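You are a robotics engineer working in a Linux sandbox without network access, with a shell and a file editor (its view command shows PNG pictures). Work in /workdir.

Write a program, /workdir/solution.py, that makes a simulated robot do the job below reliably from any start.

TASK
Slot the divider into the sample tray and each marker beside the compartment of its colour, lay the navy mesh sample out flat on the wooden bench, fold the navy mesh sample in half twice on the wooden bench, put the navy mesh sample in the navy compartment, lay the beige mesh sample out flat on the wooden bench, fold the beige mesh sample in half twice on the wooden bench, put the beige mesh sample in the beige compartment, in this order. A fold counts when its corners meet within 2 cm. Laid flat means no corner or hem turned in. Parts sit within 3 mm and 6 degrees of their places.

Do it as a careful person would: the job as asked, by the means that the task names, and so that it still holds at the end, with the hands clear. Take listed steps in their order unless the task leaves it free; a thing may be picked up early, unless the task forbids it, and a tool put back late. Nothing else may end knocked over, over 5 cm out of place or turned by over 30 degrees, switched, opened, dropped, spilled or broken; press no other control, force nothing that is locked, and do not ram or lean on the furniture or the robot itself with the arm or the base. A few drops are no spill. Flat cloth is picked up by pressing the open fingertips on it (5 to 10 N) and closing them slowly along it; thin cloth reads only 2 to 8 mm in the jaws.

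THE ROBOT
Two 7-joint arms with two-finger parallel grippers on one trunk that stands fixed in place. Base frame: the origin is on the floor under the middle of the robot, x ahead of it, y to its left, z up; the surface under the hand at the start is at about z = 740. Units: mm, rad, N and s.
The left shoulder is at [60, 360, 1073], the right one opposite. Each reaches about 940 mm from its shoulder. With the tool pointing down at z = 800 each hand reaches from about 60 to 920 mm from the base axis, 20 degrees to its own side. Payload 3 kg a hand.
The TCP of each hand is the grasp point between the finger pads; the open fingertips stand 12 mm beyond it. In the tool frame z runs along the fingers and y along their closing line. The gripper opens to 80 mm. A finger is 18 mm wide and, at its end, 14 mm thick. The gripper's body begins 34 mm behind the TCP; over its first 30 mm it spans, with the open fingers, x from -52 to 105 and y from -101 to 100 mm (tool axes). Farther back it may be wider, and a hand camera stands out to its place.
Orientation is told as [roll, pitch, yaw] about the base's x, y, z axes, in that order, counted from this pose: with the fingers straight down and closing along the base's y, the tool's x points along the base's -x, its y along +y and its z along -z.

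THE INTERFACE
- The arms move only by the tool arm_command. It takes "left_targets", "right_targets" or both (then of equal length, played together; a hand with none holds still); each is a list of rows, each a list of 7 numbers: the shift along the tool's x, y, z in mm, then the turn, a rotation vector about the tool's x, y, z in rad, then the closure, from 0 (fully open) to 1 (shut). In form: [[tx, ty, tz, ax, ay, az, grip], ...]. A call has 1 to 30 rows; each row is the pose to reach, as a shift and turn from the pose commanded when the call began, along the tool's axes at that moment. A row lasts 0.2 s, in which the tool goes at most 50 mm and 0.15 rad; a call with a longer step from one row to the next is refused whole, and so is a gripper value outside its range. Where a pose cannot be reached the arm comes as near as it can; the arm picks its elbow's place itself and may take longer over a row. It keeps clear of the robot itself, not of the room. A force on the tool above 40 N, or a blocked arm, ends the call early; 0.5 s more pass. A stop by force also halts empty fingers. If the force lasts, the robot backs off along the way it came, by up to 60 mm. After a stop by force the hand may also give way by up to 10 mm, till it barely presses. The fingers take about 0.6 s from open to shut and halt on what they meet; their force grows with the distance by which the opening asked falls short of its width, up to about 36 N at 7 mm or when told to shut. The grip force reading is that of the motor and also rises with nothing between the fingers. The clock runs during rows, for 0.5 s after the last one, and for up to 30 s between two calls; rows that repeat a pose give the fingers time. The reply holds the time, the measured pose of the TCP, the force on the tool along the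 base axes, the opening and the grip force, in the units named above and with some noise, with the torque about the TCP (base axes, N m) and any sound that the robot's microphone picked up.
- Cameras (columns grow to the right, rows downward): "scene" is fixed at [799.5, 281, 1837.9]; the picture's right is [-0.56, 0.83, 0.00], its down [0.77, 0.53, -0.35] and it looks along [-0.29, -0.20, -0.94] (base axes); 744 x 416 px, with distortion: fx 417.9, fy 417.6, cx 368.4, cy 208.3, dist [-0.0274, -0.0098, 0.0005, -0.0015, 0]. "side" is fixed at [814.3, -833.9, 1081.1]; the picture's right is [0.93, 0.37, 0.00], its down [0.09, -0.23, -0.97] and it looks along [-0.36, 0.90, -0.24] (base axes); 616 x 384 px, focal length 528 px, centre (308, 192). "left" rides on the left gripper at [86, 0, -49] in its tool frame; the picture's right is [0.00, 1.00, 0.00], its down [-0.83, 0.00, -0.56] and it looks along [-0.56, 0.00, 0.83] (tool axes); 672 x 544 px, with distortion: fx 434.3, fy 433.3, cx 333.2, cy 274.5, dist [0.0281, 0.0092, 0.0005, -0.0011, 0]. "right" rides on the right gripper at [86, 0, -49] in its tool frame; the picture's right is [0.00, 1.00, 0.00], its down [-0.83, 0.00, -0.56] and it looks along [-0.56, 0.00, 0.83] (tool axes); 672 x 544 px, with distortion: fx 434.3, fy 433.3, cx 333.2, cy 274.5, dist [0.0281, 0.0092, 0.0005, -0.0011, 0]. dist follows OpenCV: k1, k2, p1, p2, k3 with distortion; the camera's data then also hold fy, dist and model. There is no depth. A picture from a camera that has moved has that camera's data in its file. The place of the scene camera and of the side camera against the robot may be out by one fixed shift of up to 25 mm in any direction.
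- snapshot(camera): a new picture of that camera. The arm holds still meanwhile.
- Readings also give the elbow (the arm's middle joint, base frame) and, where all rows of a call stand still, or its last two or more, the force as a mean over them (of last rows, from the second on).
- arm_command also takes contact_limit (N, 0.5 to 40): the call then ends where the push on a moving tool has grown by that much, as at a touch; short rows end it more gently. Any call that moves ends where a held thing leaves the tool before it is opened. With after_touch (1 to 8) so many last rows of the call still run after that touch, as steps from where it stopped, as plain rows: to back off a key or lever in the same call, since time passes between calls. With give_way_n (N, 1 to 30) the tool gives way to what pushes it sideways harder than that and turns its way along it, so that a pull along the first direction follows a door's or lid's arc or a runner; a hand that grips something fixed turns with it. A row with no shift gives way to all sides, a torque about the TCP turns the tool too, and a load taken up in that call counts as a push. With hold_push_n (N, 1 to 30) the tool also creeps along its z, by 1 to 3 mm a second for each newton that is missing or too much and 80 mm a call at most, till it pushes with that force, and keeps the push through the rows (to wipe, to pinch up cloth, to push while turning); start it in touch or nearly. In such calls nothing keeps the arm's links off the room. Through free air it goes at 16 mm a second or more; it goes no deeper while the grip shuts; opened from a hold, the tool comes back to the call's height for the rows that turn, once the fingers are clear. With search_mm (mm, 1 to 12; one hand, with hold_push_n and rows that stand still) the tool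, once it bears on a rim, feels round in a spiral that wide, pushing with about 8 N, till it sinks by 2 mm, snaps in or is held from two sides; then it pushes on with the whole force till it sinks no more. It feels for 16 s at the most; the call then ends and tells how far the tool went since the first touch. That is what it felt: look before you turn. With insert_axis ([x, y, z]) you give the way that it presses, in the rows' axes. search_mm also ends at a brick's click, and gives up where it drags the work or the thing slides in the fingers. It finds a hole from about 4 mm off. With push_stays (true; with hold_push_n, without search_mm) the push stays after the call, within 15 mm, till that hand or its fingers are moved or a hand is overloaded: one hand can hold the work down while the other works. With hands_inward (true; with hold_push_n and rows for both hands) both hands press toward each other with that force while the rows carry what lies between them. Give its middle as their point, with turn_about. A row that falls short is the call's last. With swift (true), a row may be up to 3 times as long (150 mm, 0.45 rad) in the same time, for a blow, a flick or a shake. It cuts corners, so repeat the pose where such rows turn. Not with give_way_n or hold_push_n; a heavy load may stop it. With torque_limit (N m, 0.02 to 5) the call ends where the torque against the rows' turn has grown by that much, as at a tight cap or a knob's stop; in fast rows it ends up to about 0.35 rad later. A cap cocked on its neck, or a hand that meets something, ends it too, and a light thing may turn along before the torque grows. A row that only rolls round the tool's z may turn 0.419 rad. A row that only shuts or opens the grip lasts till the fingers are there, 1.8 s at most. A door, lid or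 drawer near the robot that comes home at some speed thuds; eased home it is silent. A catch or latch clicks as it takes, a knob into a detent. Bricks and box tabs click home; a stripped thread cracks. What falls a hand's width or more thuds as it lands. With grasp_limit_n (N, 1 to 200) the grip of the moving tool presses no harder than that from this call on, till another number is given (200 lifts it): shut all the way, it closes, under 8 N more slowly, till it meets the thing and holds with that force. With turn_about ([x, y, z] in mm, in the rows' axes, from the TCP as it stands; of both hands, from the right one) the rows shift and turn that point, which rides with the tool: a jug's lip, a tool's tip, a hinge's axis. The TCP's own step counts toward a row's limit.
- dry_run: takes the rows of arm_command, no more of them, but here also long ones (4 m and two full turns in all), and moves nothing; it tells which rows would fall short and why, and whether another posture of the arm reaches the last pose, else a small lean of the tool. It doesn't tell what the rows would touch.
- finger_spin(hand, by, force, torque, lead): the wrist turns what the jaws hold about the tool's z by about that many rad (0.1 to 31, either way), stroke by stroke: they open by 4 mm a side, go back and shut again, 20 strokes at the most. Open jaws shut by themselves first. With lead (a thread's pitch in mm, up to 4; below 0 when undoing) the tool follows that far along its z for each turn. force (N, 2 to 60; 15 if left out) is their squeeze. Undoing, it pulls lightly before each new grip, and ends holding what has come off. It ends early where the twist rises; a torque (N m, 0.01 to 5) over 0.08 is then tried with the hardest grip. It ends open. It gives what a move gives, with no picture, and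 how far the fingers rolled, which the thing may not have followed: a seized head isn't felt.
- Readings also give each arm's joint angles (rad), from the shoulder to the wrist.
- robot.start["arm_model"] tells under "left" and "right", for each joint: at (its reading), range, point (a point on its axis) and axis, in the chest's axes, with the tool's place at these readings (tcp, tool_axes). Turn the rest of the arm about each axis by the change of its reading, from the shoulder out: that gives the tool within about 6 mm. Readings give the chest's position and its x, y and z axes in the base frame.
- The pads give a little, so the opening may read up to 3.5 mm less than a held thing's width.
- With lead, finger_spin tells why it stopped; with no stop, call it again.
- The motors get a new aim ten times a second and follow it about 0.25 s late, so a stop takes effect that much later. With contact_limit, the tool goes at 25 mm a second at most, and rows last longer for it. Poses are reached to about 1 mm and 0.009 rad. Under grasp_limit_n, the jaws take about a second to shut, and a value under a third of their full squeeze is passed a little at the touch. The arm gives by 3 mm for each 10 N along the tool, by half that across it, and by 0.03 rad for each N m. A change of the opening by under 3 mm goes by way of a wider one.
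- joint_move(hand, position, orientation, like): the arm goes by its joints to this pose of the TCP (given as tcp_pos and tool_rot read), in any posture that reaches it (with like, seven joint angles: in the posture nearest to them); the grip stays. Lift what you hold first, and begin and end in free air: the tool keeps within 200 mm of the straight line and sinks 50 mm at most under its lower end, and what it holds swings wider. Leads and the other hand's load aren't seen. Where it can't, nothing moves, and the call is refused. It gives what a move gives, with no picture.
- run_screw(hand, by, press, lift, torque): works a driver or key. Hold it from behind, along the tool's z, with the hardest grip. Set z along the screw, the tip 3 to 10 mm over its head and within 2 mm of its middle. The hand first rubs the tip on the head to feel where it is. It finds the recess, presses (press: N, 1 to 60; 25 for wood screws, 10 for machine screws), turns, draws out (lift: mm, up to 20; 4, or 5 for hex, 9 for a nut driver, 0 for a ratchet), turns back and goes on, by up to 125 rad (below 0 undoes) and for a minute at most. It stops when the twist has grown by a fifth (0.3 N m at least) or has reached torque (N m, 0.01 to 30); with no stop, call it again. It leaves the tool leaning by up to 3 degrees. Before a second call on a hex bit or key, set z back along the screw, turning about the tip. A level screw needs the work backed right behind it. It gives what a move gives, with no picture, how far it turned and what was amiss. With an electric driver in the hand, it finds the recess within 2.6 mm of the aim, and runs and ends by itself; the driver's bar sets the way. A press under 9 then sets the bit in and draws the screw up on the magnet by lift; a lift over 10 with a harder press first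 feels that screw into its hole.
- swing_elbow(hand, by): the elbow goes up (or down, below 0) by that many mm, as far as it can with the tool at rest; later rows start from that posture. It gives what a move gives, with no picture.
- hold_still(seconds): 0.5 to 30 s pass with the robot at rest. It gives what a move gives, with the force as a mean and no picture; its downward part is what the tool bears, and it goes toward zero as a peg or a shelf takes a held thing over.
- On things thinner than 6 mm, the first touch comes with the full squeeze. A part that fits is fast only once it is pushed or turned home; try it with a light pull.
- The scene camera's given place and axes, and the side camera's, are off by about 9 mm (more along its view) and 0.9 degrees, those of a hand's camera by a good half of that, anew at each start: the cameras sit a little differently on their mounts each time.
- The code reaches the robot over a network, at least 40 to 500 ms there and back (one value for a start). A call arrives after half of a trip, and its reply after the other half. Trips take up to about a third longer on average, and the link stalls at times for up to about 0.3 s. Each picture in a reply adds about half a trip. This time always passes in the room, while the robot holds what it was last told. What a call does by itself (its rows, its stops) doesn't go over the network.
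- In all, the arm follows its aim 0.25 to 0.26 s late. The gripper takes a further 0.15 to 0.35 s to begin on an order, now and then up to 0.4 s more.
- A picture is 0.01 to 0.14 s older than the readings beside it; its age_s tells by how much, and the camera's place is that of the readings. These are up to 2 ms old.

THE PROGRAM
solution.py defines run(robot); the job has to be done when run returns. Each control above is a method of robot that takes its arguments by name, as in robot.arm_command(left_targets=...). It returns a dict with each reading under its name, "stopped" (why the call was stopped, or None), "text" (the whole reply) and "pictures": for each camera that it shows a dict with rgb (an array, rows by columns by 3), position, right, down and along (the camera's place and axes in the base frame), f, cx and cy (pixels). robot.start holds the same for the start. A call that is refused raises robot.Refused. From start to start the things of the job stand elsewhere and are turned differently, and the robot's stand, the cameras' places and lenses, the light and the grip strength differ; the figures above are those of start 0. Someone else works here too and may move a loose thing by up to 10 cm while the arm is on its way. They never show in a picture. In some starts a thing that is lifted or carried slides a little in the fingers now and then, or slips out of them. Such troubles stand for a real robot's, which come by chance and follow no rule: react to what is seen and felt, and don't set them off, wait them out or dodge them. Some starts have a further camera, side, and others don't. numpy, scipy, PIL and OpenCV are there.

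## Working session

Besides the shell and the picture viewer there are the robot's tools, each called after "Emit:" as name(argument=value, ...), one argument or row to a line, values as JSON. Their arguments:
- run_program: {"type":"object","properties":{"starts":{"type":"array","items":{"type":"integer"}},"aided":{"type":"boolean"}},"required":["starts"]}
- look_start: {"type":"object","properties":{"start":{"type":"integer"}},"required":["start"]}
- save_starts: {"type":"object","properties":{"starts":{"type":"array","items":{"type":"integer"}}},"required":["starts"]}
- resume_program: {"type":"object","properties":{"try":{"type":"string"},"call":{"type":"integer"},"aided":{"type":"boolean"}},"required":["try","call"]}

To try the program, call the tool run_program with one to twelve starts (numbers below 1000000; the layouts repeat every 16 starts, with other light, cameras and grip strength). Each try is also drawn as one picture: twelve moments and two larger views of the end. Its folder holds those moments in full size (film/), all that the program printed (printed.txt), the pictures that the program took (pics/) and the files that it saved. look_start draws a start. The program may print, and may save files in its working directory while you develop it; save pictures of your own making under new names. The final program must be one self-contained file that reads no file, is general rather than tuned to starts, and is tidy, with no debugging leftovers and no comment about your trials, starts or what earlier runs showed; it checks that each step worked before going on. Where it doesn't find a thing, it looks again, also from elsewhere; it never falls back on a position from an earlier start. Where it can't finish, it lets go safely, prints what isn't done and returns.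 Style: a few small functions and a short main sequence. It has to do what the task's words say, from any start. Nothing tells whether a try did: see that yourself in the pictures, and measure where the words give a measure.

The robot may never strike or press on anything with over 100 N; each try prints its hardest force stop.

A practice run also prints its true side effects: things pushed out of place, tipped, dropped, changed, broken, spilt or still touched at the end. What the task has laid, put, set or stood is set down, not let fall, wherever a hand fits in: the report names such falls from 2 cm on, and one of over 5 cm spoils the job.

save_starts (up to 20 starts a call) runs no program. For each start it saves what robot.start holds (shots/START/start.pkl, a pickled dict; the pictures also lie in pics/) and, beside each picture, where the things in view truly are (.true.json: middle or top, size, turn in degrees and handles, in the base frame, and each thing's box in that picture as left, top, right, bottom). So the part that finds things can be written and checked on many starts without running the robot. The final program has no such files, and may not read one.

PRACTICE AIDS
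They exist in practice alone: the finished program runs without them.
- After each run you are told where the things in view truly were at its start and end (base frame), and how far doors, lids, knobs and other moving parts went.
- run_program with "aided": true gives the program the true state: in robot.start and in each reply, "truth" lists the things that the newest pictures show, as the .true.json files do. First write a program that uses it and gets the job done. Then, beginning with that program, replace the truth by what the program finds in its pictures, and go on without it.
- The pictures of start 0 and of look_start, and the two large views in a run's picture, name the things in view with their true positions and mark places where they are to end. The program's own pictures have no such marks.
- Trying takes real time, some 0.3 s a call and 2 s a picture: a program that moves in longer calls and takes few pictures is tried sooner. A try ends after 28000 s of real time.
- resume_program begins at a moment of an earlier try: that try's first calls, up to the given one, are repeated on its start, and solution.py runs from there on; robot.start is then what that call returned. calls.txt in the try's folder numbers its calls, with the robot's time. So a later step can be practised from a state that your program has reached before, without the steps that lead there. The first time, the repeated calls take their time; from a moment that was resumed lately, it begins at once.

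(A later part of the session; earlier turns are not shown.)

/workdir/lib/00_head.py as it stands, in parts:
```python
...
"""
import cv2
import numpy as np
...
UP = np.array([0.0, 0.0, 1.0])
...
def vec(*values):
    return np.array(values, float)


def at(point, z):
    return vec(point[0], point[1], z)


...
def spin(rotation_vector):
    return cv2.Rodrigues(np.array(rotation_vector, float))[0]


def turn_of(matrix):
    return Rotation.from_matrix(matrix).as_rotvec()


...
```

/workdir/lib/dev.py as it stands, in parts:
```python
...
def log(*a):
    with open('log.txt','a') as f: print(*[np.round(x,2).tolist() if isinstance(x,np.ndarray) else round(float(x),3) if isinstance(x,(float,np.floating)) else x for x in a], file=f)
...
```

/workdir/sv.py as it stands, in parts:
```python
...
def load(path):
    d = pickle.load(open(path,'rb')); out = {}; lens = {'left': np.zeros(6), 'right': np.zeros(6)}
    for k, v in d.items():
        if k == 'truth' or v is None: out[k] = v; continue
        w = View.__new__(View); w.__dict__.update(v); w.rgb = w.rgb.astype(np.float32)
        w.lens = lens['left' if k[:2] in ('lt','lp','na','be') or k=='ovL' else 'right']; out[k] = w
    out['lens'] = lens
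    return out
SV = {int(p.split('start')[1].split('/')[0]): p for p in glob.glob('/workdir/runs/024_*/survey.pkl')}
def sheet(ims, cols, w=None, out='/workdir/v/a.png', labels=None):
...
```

View /workdir/v/a.png

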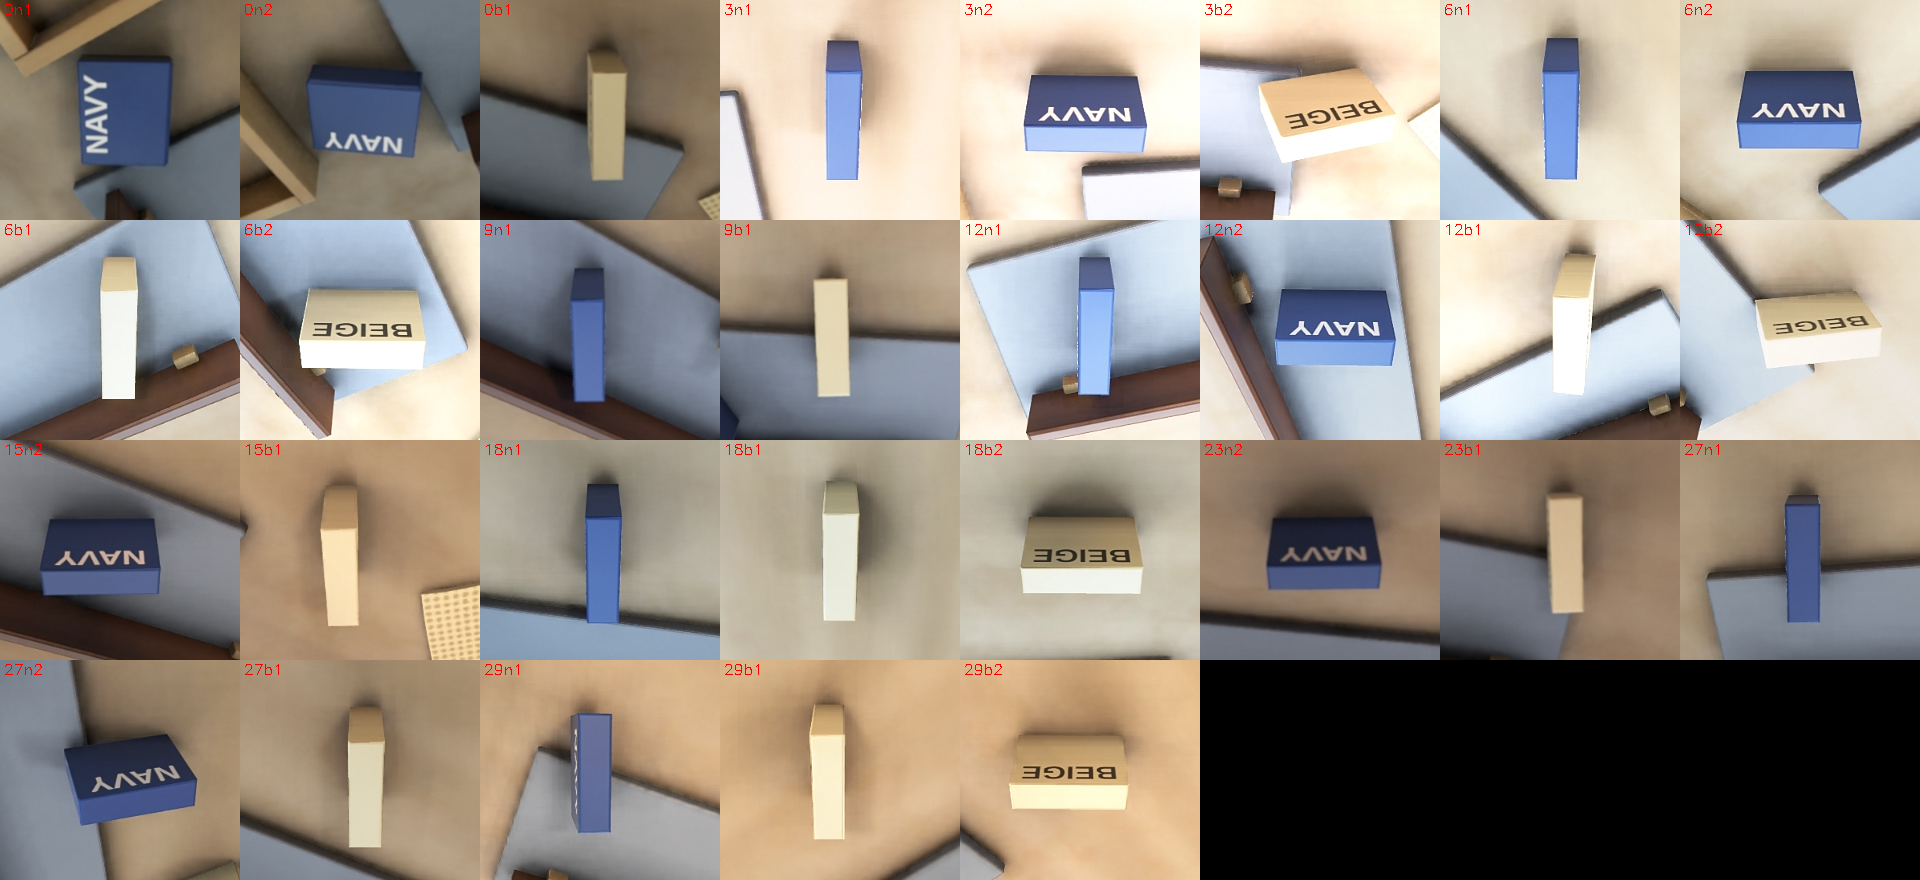

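View /workdir/v/b.png

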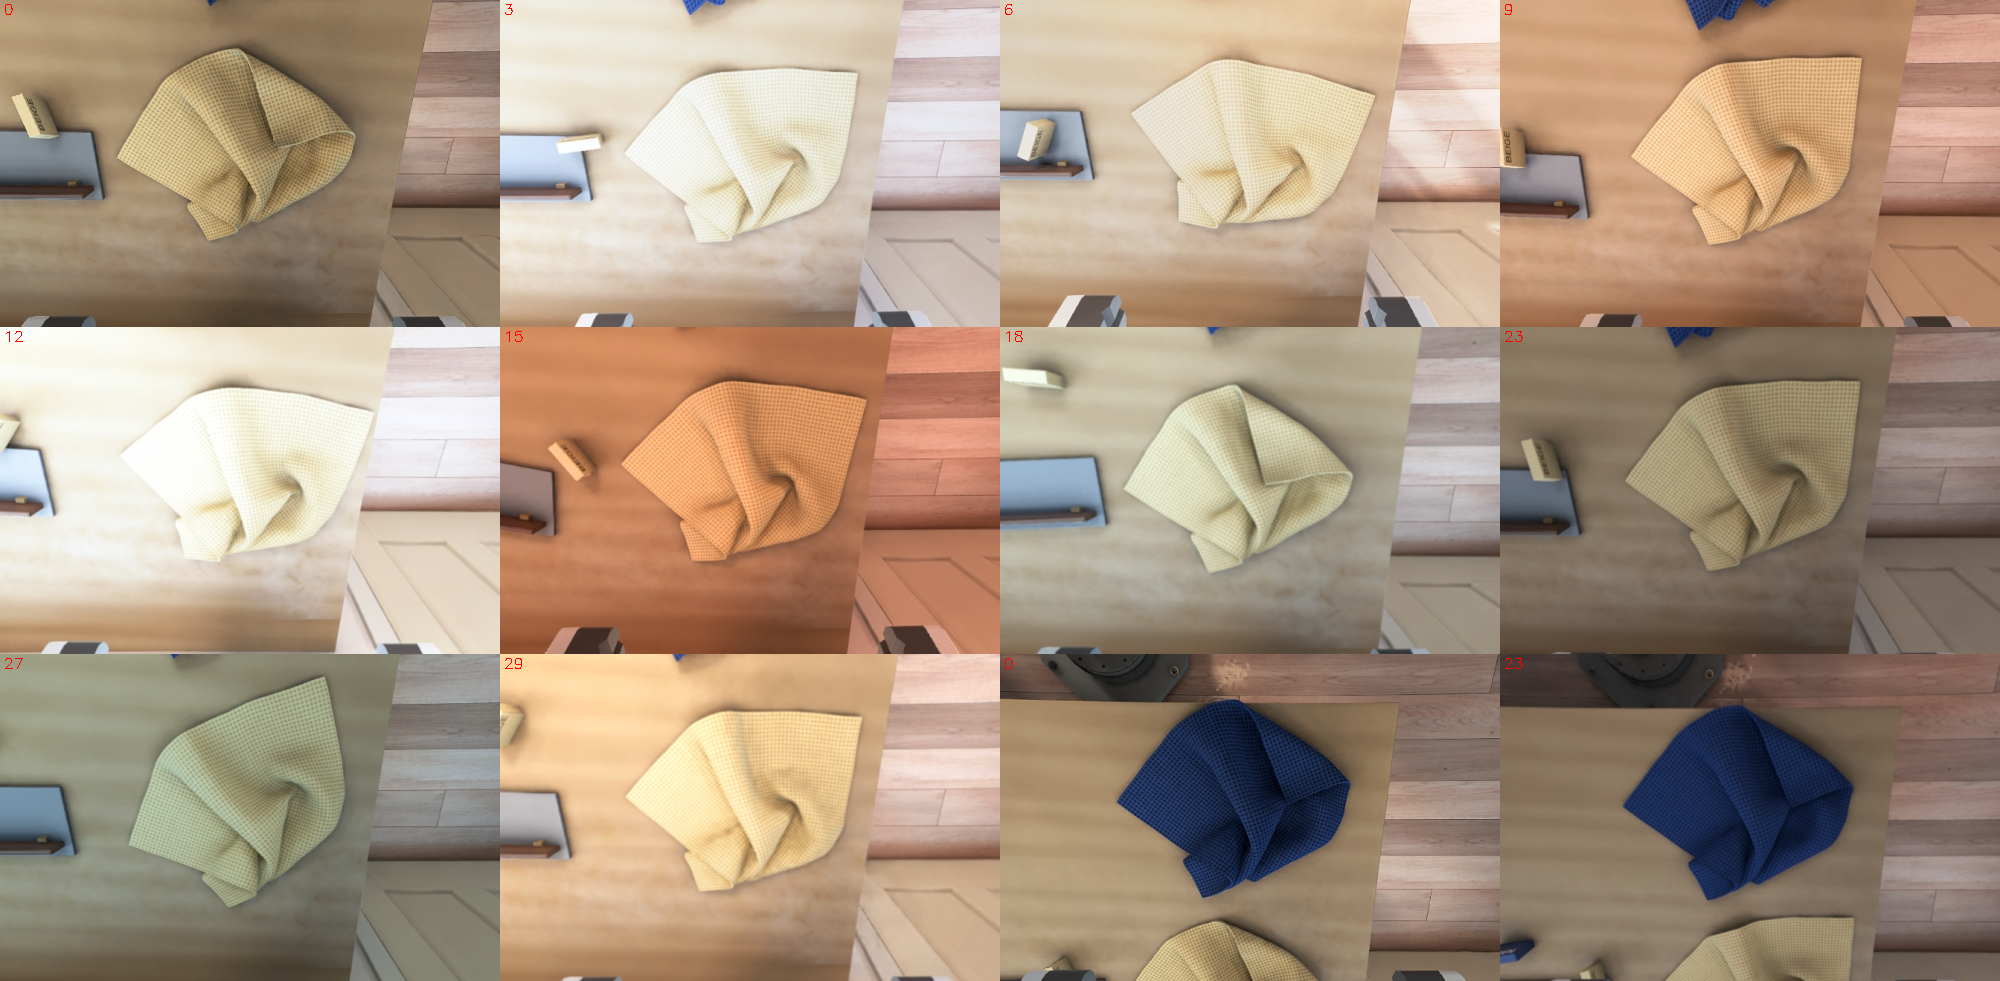

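```bash
cd /workdir; cat > lib/20_view.py <<'EOF'
# ---------------------------------------------------------------- pictures

def blur(image, sigma):
    return cv2.GaussianBlur(image, (0, 0), sigma)


def sample(image, pixels):
    """The image's values at any array of pixel positions."""
    flat = pixels.reshape(-1, 2).astype(np.float32)
    padded = np.resize(flat, (len(flat) // 1024 + 1, 1024, 2))
    values = cv2.remap(image, padded, None, cv2.INTER_LINEAR, borderMode=cv2.BORDER_REPLICATE)
    return values.reshape(-1, *image.shape[2:])[:len(flat)].reshape(pixels.shape[:-1] + image.shape[2:])


class View:
    """A hand's picture with its camera; lens is the camera's turn and shift on its mount."""

    def __init__(self, picture, lens):
        self.rgb = np.asarray(picture["rgb"], np.float32)
        self.lens = lens
        self.place = np.array(picture["position"], float)
        self.frame = np.array([picture["right"], picture["down"], picture["along"]], float).T
        self.inner = np.array([[picture["f"], 0, picture["cx"]],
                               [0, picture.get("fy", picture["f"]), picture["cy"]], [0, 0, 1]])
        self.dist = np.array(picture.get("dist", [0] * 5), float)

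    def camera(self):
        return self.place + self.frame @ self.lens[3:], self.frame @ spin(self.lens[:3])

    def pixels(self, points):
        place, frame = self.camera()
        x, y, z = np.moveaxis((points - place) @ frame, -1, 0)
        x, y = (np.clip(v / np.maximum(z, 1), -1.5, 1.5) for v in (x, y))
        k1, k2, p1, p2, k3 = self.dist
        r = x * x + y * y
        bulge = 1 + r * (k1 + r * (k2 + r * k3))
        u = x * bulge + 2 * p1 * x * y + p2 * (r + 2 * x * x)
        v = y * bulge + 2 * p2 * x * y + p1 * (r + 2 * y * y)
        return np.stack([u, v], -1) * np.diag(self.inner)[:2] + self.inner[:2, 2]

    def on_plane(self, pixels, z):
        place, frame = self.camera()
        flat = cv2.undistortPoints(np.reshape(pixels, (-1, 1, 2)).astype(float), self.inner, self.dist)[:, 0]
        rays = np.c_[flat, np.ones(len(flat))] @ frame.T
        return place + rays * ((z - place[2]) / np.minimum(rays[:, 2:], -1e-3))

    def shows(self, pixels):
        """Which pixels lie in the picture and above the fingers."""
        u, v = pixels[..., 0], pixels[..., 1]
        return (u > 3) & (u < self.rgb.shape[1] - 4) & (v > 3) & (v < self.inner[1, 2] + 0.29 * self.inner[1, 1])

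    @cached_property
    def tone(self):
        """Log colours, so that shade and a colour cast only add."""
        return np.log(blur(self.rgb, 0.7) + 12)

    @cached_property
    def grain(self):
        """The direction of edges at a fine and a coarse scale, as vectors of the doubled angle."""
        gx, gy = (cv2.Sobel(self.tone, -1, *order, scale=1 / 8) for order in ((1, 0), (0, 1)))
        xx, xy, yy = (gx * gx).sum(2), (gx * gy).sum(2), (gy * gy).sum(2)
        field = np.dstack([xx - yy, 2 * xy]) / (xx + yy + 0.022 ** 2 + 4 * np.median(xx + yy))[..., None]
        return blur(field, 0.8), blur(field, 3)

    @cached_property
    def blue(self):
        """How much bluer than the bench each pixel is."""
        blueness = self.tone[..., 2] - self.tone[..., 0]
        return blueness - np.percentile(blueness[:400], 30)


EOF
sed -i 's/^import cv2$/from functools import cached_property\n\nimport cv2/' lib/00_head.py
cat > lib/30_rigid.py <<'EOF'
# ---------------------------------------------------------------- finding rigid things

class Shape:
    """Points along a thing's edges: each with its edge's direction and the normals of its two faces."""

    def __init__(self, edges, spacing):
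        rows = []
        for a, b, first, second in edges:
            length = np.linalg.norm(b - a)
            count = max(2, round(length / spacing))
            rows += [(a + (b - a) * (i + 0.5) / count, (b - a) / length, first, second) for i in range(count)]
        self.points, self.along, self.first, self.second = np.moveaxis(np.array(rows), 1, 0)

    def project(self, view, centre, axes):
        """Pixels, edge normals and visibility of the points, for one pose or for many."""
        turn = np.swapaxes(axes, -1, -2)
        points = self.points @ turn + centre[..., None, :]
        pixels = view.pixels(points)
        ahead = view.pixels(points + self.along @ turn) - pixels
        normals = ahead[..., ::-1] * [1, -1] / (np.linalg.norm(ahead, axis=-1, keepdims=True) + 1e-9)
        sight = (view.place - points) @ axes
        facing = np.maximum((sight * self.first).sum(-1), (sight * self.second).sum(-1))
        return pixels, normals, (facing > 0.05 * np.linalg.norm(sight, axis=-1)) & view.shows(pixels)

    def score(self, views, centre, axes, scale=0):
        """How well the edges lie on edges of the pictures, from about 0 to 1."""
        total = count = 0
        for view in views:
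            pixels, normals, seen = self.project(view, centre, axes)
            grain, (nx, ny) = sample(view.grain[scale], pixels), np.moveaxis(normals, -1, 0)
            total = total + (seen * (grain[..., 0] * (nx * nx - ny * ny) + grain[..., 1] * 2 * nx * ny)).sum(-1)
            count = count + seen.sum(-1)
        return total / np.maximum(count, 0.4 * len(self.points))

    def match(self, view, centre, axes, reach, signed):
        """The picture's edge nearest to each visible point: indices, pixels, normals and weights."""
        pixels, normals, seen = self.project(view, centre, axes)
        pixels, normals, steps = pixels[seen], normals[seen], np.arange(-reach - 1, reach + 1.1, 0.5)
        line = pixels[:, None] + steps[:, None] * normals[:, None]
        profile = sum(sample(view.rgb, line + k * normals[:, None, ::-1] * [1, -1]) for k in (-2, -1, 0, 1, 2)) / 5
        slope = ndimage.gaussian_filter1d(profile, 1.4, axis=1, order=1)
        slope = np.maximum(slope[..., :2].sum(-1), 0) if signed else np.linalg.norm(slope, axis=-1)
        rank = slope * np.exp(-(steps / reach) ** 2)
        rank[:, 1:-1] *= (slope[:, 1:-1] >= slope[:, 2:]) & (slope[:, 1:-1] >= slope[:, :-2])
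        best = rank[:, 1:-1].argmax(1) + 1
        before, peak, after = (slope[np.arange(len(best)), best + k] for k in (-1, 0, 1))
        offset = steps[best] + 0.25 * np.clip((after - before) / (2 * peak - before - after + 1e-6), -2, 2)
        weight = peak / (peak + 0.04 * view.rgb.mean()) * (rank[:, 1:-1].max(1, initial=0) > 0)
        return np.flatnonzero(seen), pixels + offset[:, None] * normals, normals, weight

    def fit(self, views, centre, axes, free, lenses=(), signed=False, reaches=(4, 3, 2, 2)):
        """Refines the free ones of a pose's three shifts and three turns, and the given lenses with it."""
        def apply(x):
            change = np.zeros(6)
            change[list(free)] = x[:len(free)]
            for i, lens in enumerate(lenses):
                lens[:] = x[len(free) + 1 + 6 * i:][:6] * [.01, .01, .01, 1, 1, 1]
            return centre + change[:3], spin(change[3:] * 0.01) @ axes

        def misfit(x):
            c, a = apply(x)
            gaps = [weight * (((view.pixels(self.points[i] @ a.T + c) - found) * normals).sum(1) + x[len(free)] * signed)
                    for view, (i, found, normals, weight) in zip(views, matches)]
            return np.r_[np.concatenate(gaps), 0.02 * x[:len(free)], 0.3 * x[len(free):]]

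        x = np.r_[np.zeros(len(free) + 1), np.ravel([lens / [.01, .01, .01, 1, 1, 1] for lens in lenses])]
        for reach in reaches:
            matches = [self.match(view, *apply(x), reach, signed) for view in views]
            x = least_squares(misfit, x, loss="cauchy", f_scale=reach / 8, max_nfev=12).x
        self.res = misfit(x); self.x = x; self.matches = matches
        return apply(x)


def frame_edges(x, y, z, length, width, bright_inside):
    """A level rectangle's edges, run so that their normals in a picture point to the bright side."""
    ring = [vec(x + i * length / 2, y + j * width / 2, z) for i, j in ((-1, -1), (1, -1), (1, 1), (-1, 1))]
    ring = ring if bright_inside else ring[::-1]
    return [(ring[i - 1], ring[i], UP, UP) for i in range(4)]


def box_edges(size):
    half, unit = np.diag(size) / 2, np.eye(3)
    return [(a * half[i - 1] + b * half[i - 2] - half[i], a * half[i - 1] + b * half[i - 2] + half[i],
             a * unit[i - 1], b * unit[i - 2]) for i in range(3) for a in (-1, 1) for b in (-1, 1)]


EOF
cat > t_tray.py <<'EOF'
exec(open('/workdir/sv.py').read())
G = dict(label=(-100,31,6,40,120,False), blabel=(100,31,6,40,120,True), s1=(-100,-124,30,15,51.5,False), s2=(100,-124,30,15,51.5,False), outer=(0,0,30,410,310,True), inner=(0,31,30,394,232,False))
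def build(G):
    E=[];ids=[]
    for k,g in G.items():
        for j,e in enumerate(frame_edges(*g)):
            n=len(Shape([e],6).points); E.append(e); ids+=[(k,j)]*n
    return Shape(E,6), ids
import sys
d=load(SV[9]); S,ids=build(G); c=at(d['truth']['sample tray']['centre'],740)
v=d['t2']; px,nm,seen=S.project(v,c,np.eye(3)); im=cv2.resize(v.rgb,None,fx=2,fy=2)
for p,n in zip(px[seen],nm[seen]): cv2.line(im,tuple((p*2+.5).astype(int)),tuple((p*2+n*6+.5).astype(int)),(255,0,0),1)
sheet([im],1)
EOF
python3 t_tray.py
```

```text
(no output)
```

View /workdir/v/a.png

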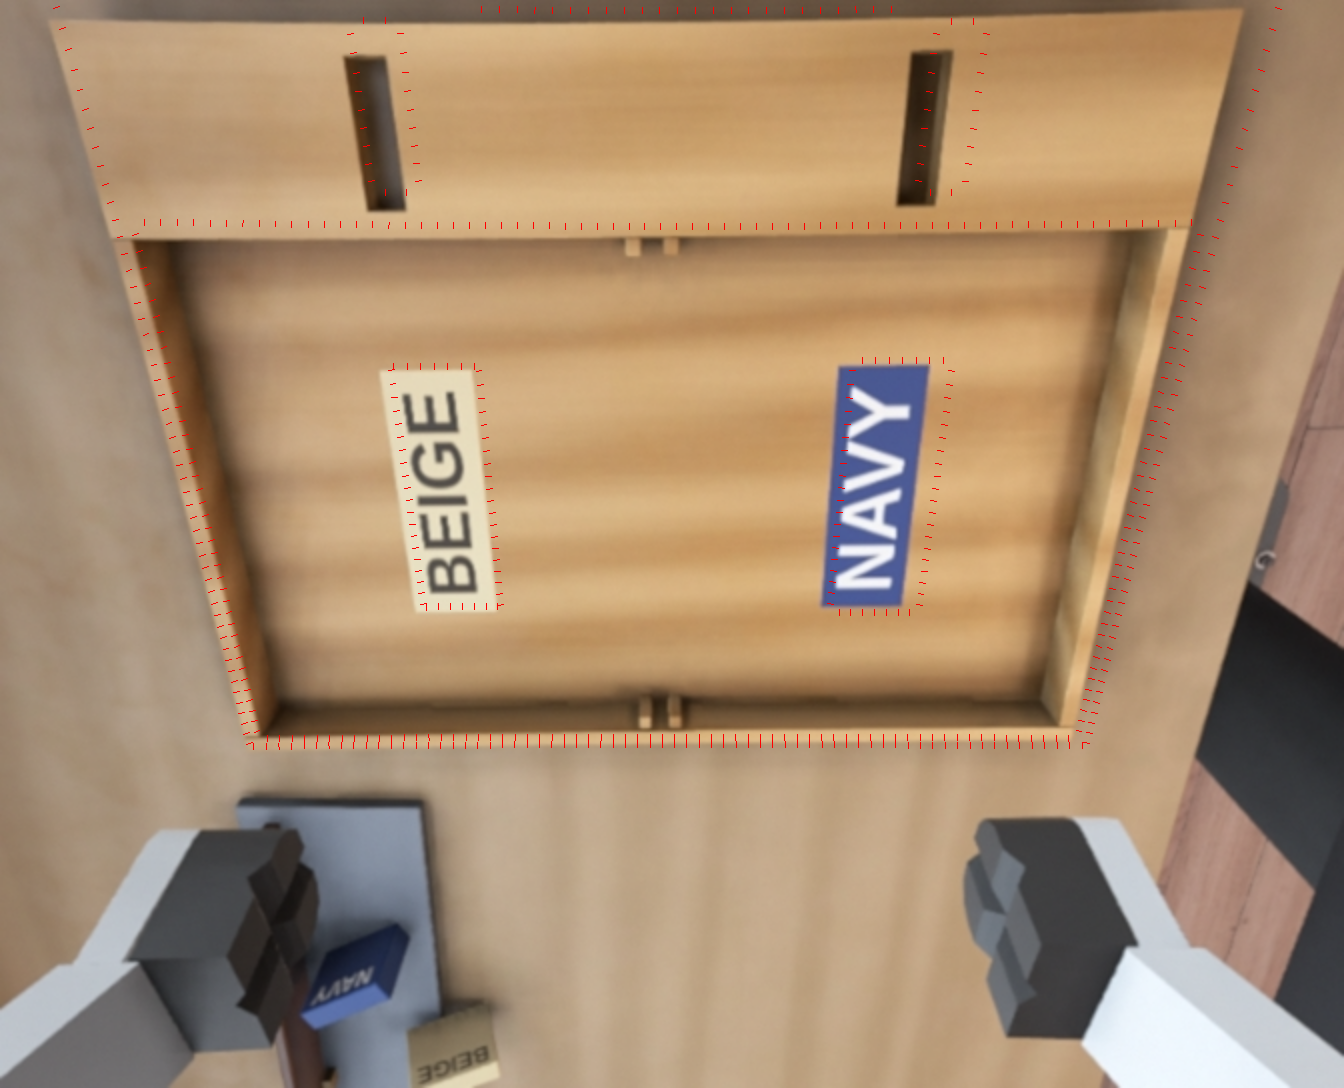

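```bash
cd /workdir; python3 - <<'EOF'
s=open('lib/30_rigid.py').read()
s=s.replace('''    def match(self''','''    def hunt(self, views, centres, axes, spread, rounds=7):
        """The best pose near the given ones, by random steps that shrink; spread is three shifts and three turns."""
        random = np.random.default_rng(0)
        for k in range(rounds):
            scores = self.score(views, centres, axes, int(k < rounds / 2))
            best = np.argsort(-scores)[:24]
            if k == rounds - 1:
                return centres[best[0]], axes[best[0]]
            parents = np.tile(best, 20)
            steps = random.normal(size=(len(parents), 6)) * spread * 0.62 ** k
            steps[:len(best)] = 0
            centres, axes = centres[parents] + steps[:, :3], Rotation.from_rotvec(steps[:, 3:]).as_matrix() @ axes[parents]

    def match(self''')
s=s.replace("signed=False, reaches=(4, 3, 2, 2)):","signed=False, seeds=None):")
s=s.replace('''        for reach in reaches:
            matches = [self.match(view, *apply(x), reach, signed) for view in views]
            x = least_squares(misfit, x, loss="cauchy", f_scale=reach / 8, max_nfev=12).x
''','''        for reach in (4, 3, 2, 2):
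            matches = [self.match(view, *pose, reach, signed) for view, pose in zip(views, seeds or [apply(x)] * len(views))]
            x = least_squares(misfit, x, loss="cauchy", f_scale=5 if seeds else reach / 8, max_nfev=15).x
            seeds = None
''')
open('lib/30_rigid.py','w').write(s)
EOF
cat > t_tray.py <<'EOF'
exec(open('/workdir/sv.py').read())
import time
G = dict(label=[-100,31,6,40,120,False], blabel=[100,31,6,40,120,True], s1=[-100,-120,30,15,51.5,False], s2=[100,-120,30,15,51.5,False], outer=[0,0,30,410,310,True], inner=[0,31,30,394,232,False])
def build(G):
    E=[];ids=[]
    for k,g in G.items():
        for j,e in enumerate(frame_edges(*g)):
            m=(e[0]+e[1])/2; ax=int(abs(e[0][0]-e[1][0])>1); n=len(Shape([e],6).points); E.append(e); ids+=[(k,'xy'[ax],round(m[ax],1))]*n
    return Shape(E,6), ids
S,ids=build(G); acc={}
for s in sorted(SV):
    d=load(SV[s]); c=at(d['truth']['sample tray']['centre'],740); t=time.time()
    V=[d[k] for k in ('ovR','t1','t2','t3')]
    seeds=[S.fit([v],*S.hunt([v],c[None],np.eye(3)[None],[8,8,4,0.01,0.01,0.02]),range(6),signed=True) for v in V]
    c2,a2=S.fit(V,c,np.eye(3),[0,1,2,5],[d['lens']['right']],True,seeds)
    print(s,(c2-c).round(2),np.degrees(turn_of(a2)[2]).round(3),S.x[4:].round(2),np.median(abs(S.res)).round(2),round(time.time()-t,1))
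    for v,(i,f,n,w) in zip(V,S.matches):
        for ii,ff,ww in zip(i,f,w):
            if ww>0.4:
                p=(v.on_plane(ff,c2[2]+S.points[ii][2])[0]-c2)@a2; acc.setdefault(ids[ii],[]).append(p['xy'.index(ids[ii][1])])
for k,v in acc.items(): print(k,len(v),np.median(v).round(2),np.std(v).round(2))
EOF
python3 t_tray.py
```

```text
0 [-0.44 -0.52 -0.42] 0.211 [-0.07 -1.02  0.23 -0.06 -2.85 -2.78 -7.31] 0.12 1.8
3 [ 1.14 -0.22 -1.22] -0.033 [-0.12  1.08  1.1  -0.67 -3.66  2.12  3.91] 0.07 1.7
6 [-0.48  0.25  0.89] 0.048 [ 0.04 -0.48 -0.7  -0.27  1.58  0.4   3.21] 0.09 1.6
9 [ 1.11 -0.02 -0.06] 0.044 [-0.02  0.22  0.23  1.16  3.12  1.15 -8.46] 0.11 1.7
12 [ 0.03  1.03 -2.3 ] -0.011 [-0.01 -0.82  0.02 -0.32 -5.59  0.16 -0.98] 0.08 1.6
15 [ 0.72  1.03 -2.74] 0.058 [ 0.03 -0.55  0.93  0.53  6.67 -3.07 -0.65] 0.11 1.7
18 [0.77 0.36 0.45] 0.217 [ 0.07  0.18 -0.08 -0.9  -0.62  1.13  1.32] 0.13 1.6
23 [ 1.33  0.02 -1.88] 0.08 [-0.09  0.39 -0.63  1.29 -0.57  1.93 -7.77] 0.12 1.6
27 [-0.87 -0.17 -0.03] 0.312 [ 0.03  0.28 -0.09  0.82 -2.06 -2.38  1.51] 0.11 1.6
29 [ 0.06 -0.01 -1.37] 0.108 [ 0.08  0.51  0.87 -0.34  3.29  1.12 -3.63] 0.14 1.7
('label', 'x', np.float64(-120.0)) 800 -119.97 0.19
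('label', 'y', np.float64(91.0)) 280 90.9 0.24
('label', 'x', np.float64(-80.0)) 800 -80.24 0.17
('label', 'y', np.float64(-29.0)) 280 -28.89 0.19
('blabel', 'x', np.float64(80.0)) 672 80.04 0.13
('blabel', 'y', np.float64(-29.0)) 247 -29.29 0.21
('blabel', 'x', np.float64(120.0)) 674 120.32 0.16
('blabel', 'y', np.float64(91.0)) 213 91.15 0.2
('s1', 'x', np.float64(-107.5)) 360 -107.32 0.22
('s1', 'y', np.float64(-94.2)) 80 -94.73 0.17
('s1', 'x', np.float64(-92.5)) 360 -92.75 0.18
('s1', 'y', np.float64(-145.8)) 80 -145.37 0.2
('s2', 'x', np.float64(92.5)) 360 92.62 0.22
('s2', 'y', np.float64(-94.2)) 80 -94.85 0.19
('s2', 'x', np.float64(107.5)) 360 107.31 0.23
('s2', 'y', np.float64(-145.8)) 80 -145.43 0.22
('outer', 'x', np.float64(-205.0)) 1243 -204.95 0.23
('outer', 'y', np.float64(-155.0)) 2317 -155.03 0.18
('outer', 'x', np.float64(205.0)) 1781 204.82 0.29
('outer', 'y', np.float64(155.0)) 2380 154.81 0.23
('inner', 'x', np.float64(-197.0)) 1220 -196.98 0.31
('inner', 'y', np.float64(147.0)) 2461 147.12 0.27
('inner', 'x', np.float64(197.0)) 1560 197.07 0.28
('inner', 'y', np.float64(-85.0)) 2637 -84.98 0.22
```

```bash
cd /workdir && ls && wc -l lib/*.py exp/*.py src/*.py
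```

```text
exp
last.sh
lib
mont.py
pics
runs
shots
solution.py
src
start0
sv.py
t_tray.py
v
   66 lib/00_head.py
  131 lib/10_arms.py
   71 lib/20_view.py
  100 lib/30_rigid.py
   24 lib/dev.py
   23 exp/e1.py
   16 exp/e2.py
   17 exp/e3.py
   20 exp/e4.py
    5 exp/e5.py
   19 exp/e6.py
    5 exp/e7.py
    4 exp/e8.py
  255 exp/lay.py
   28 exp/s1.py
   96 src/motion0.py
  880 total
```

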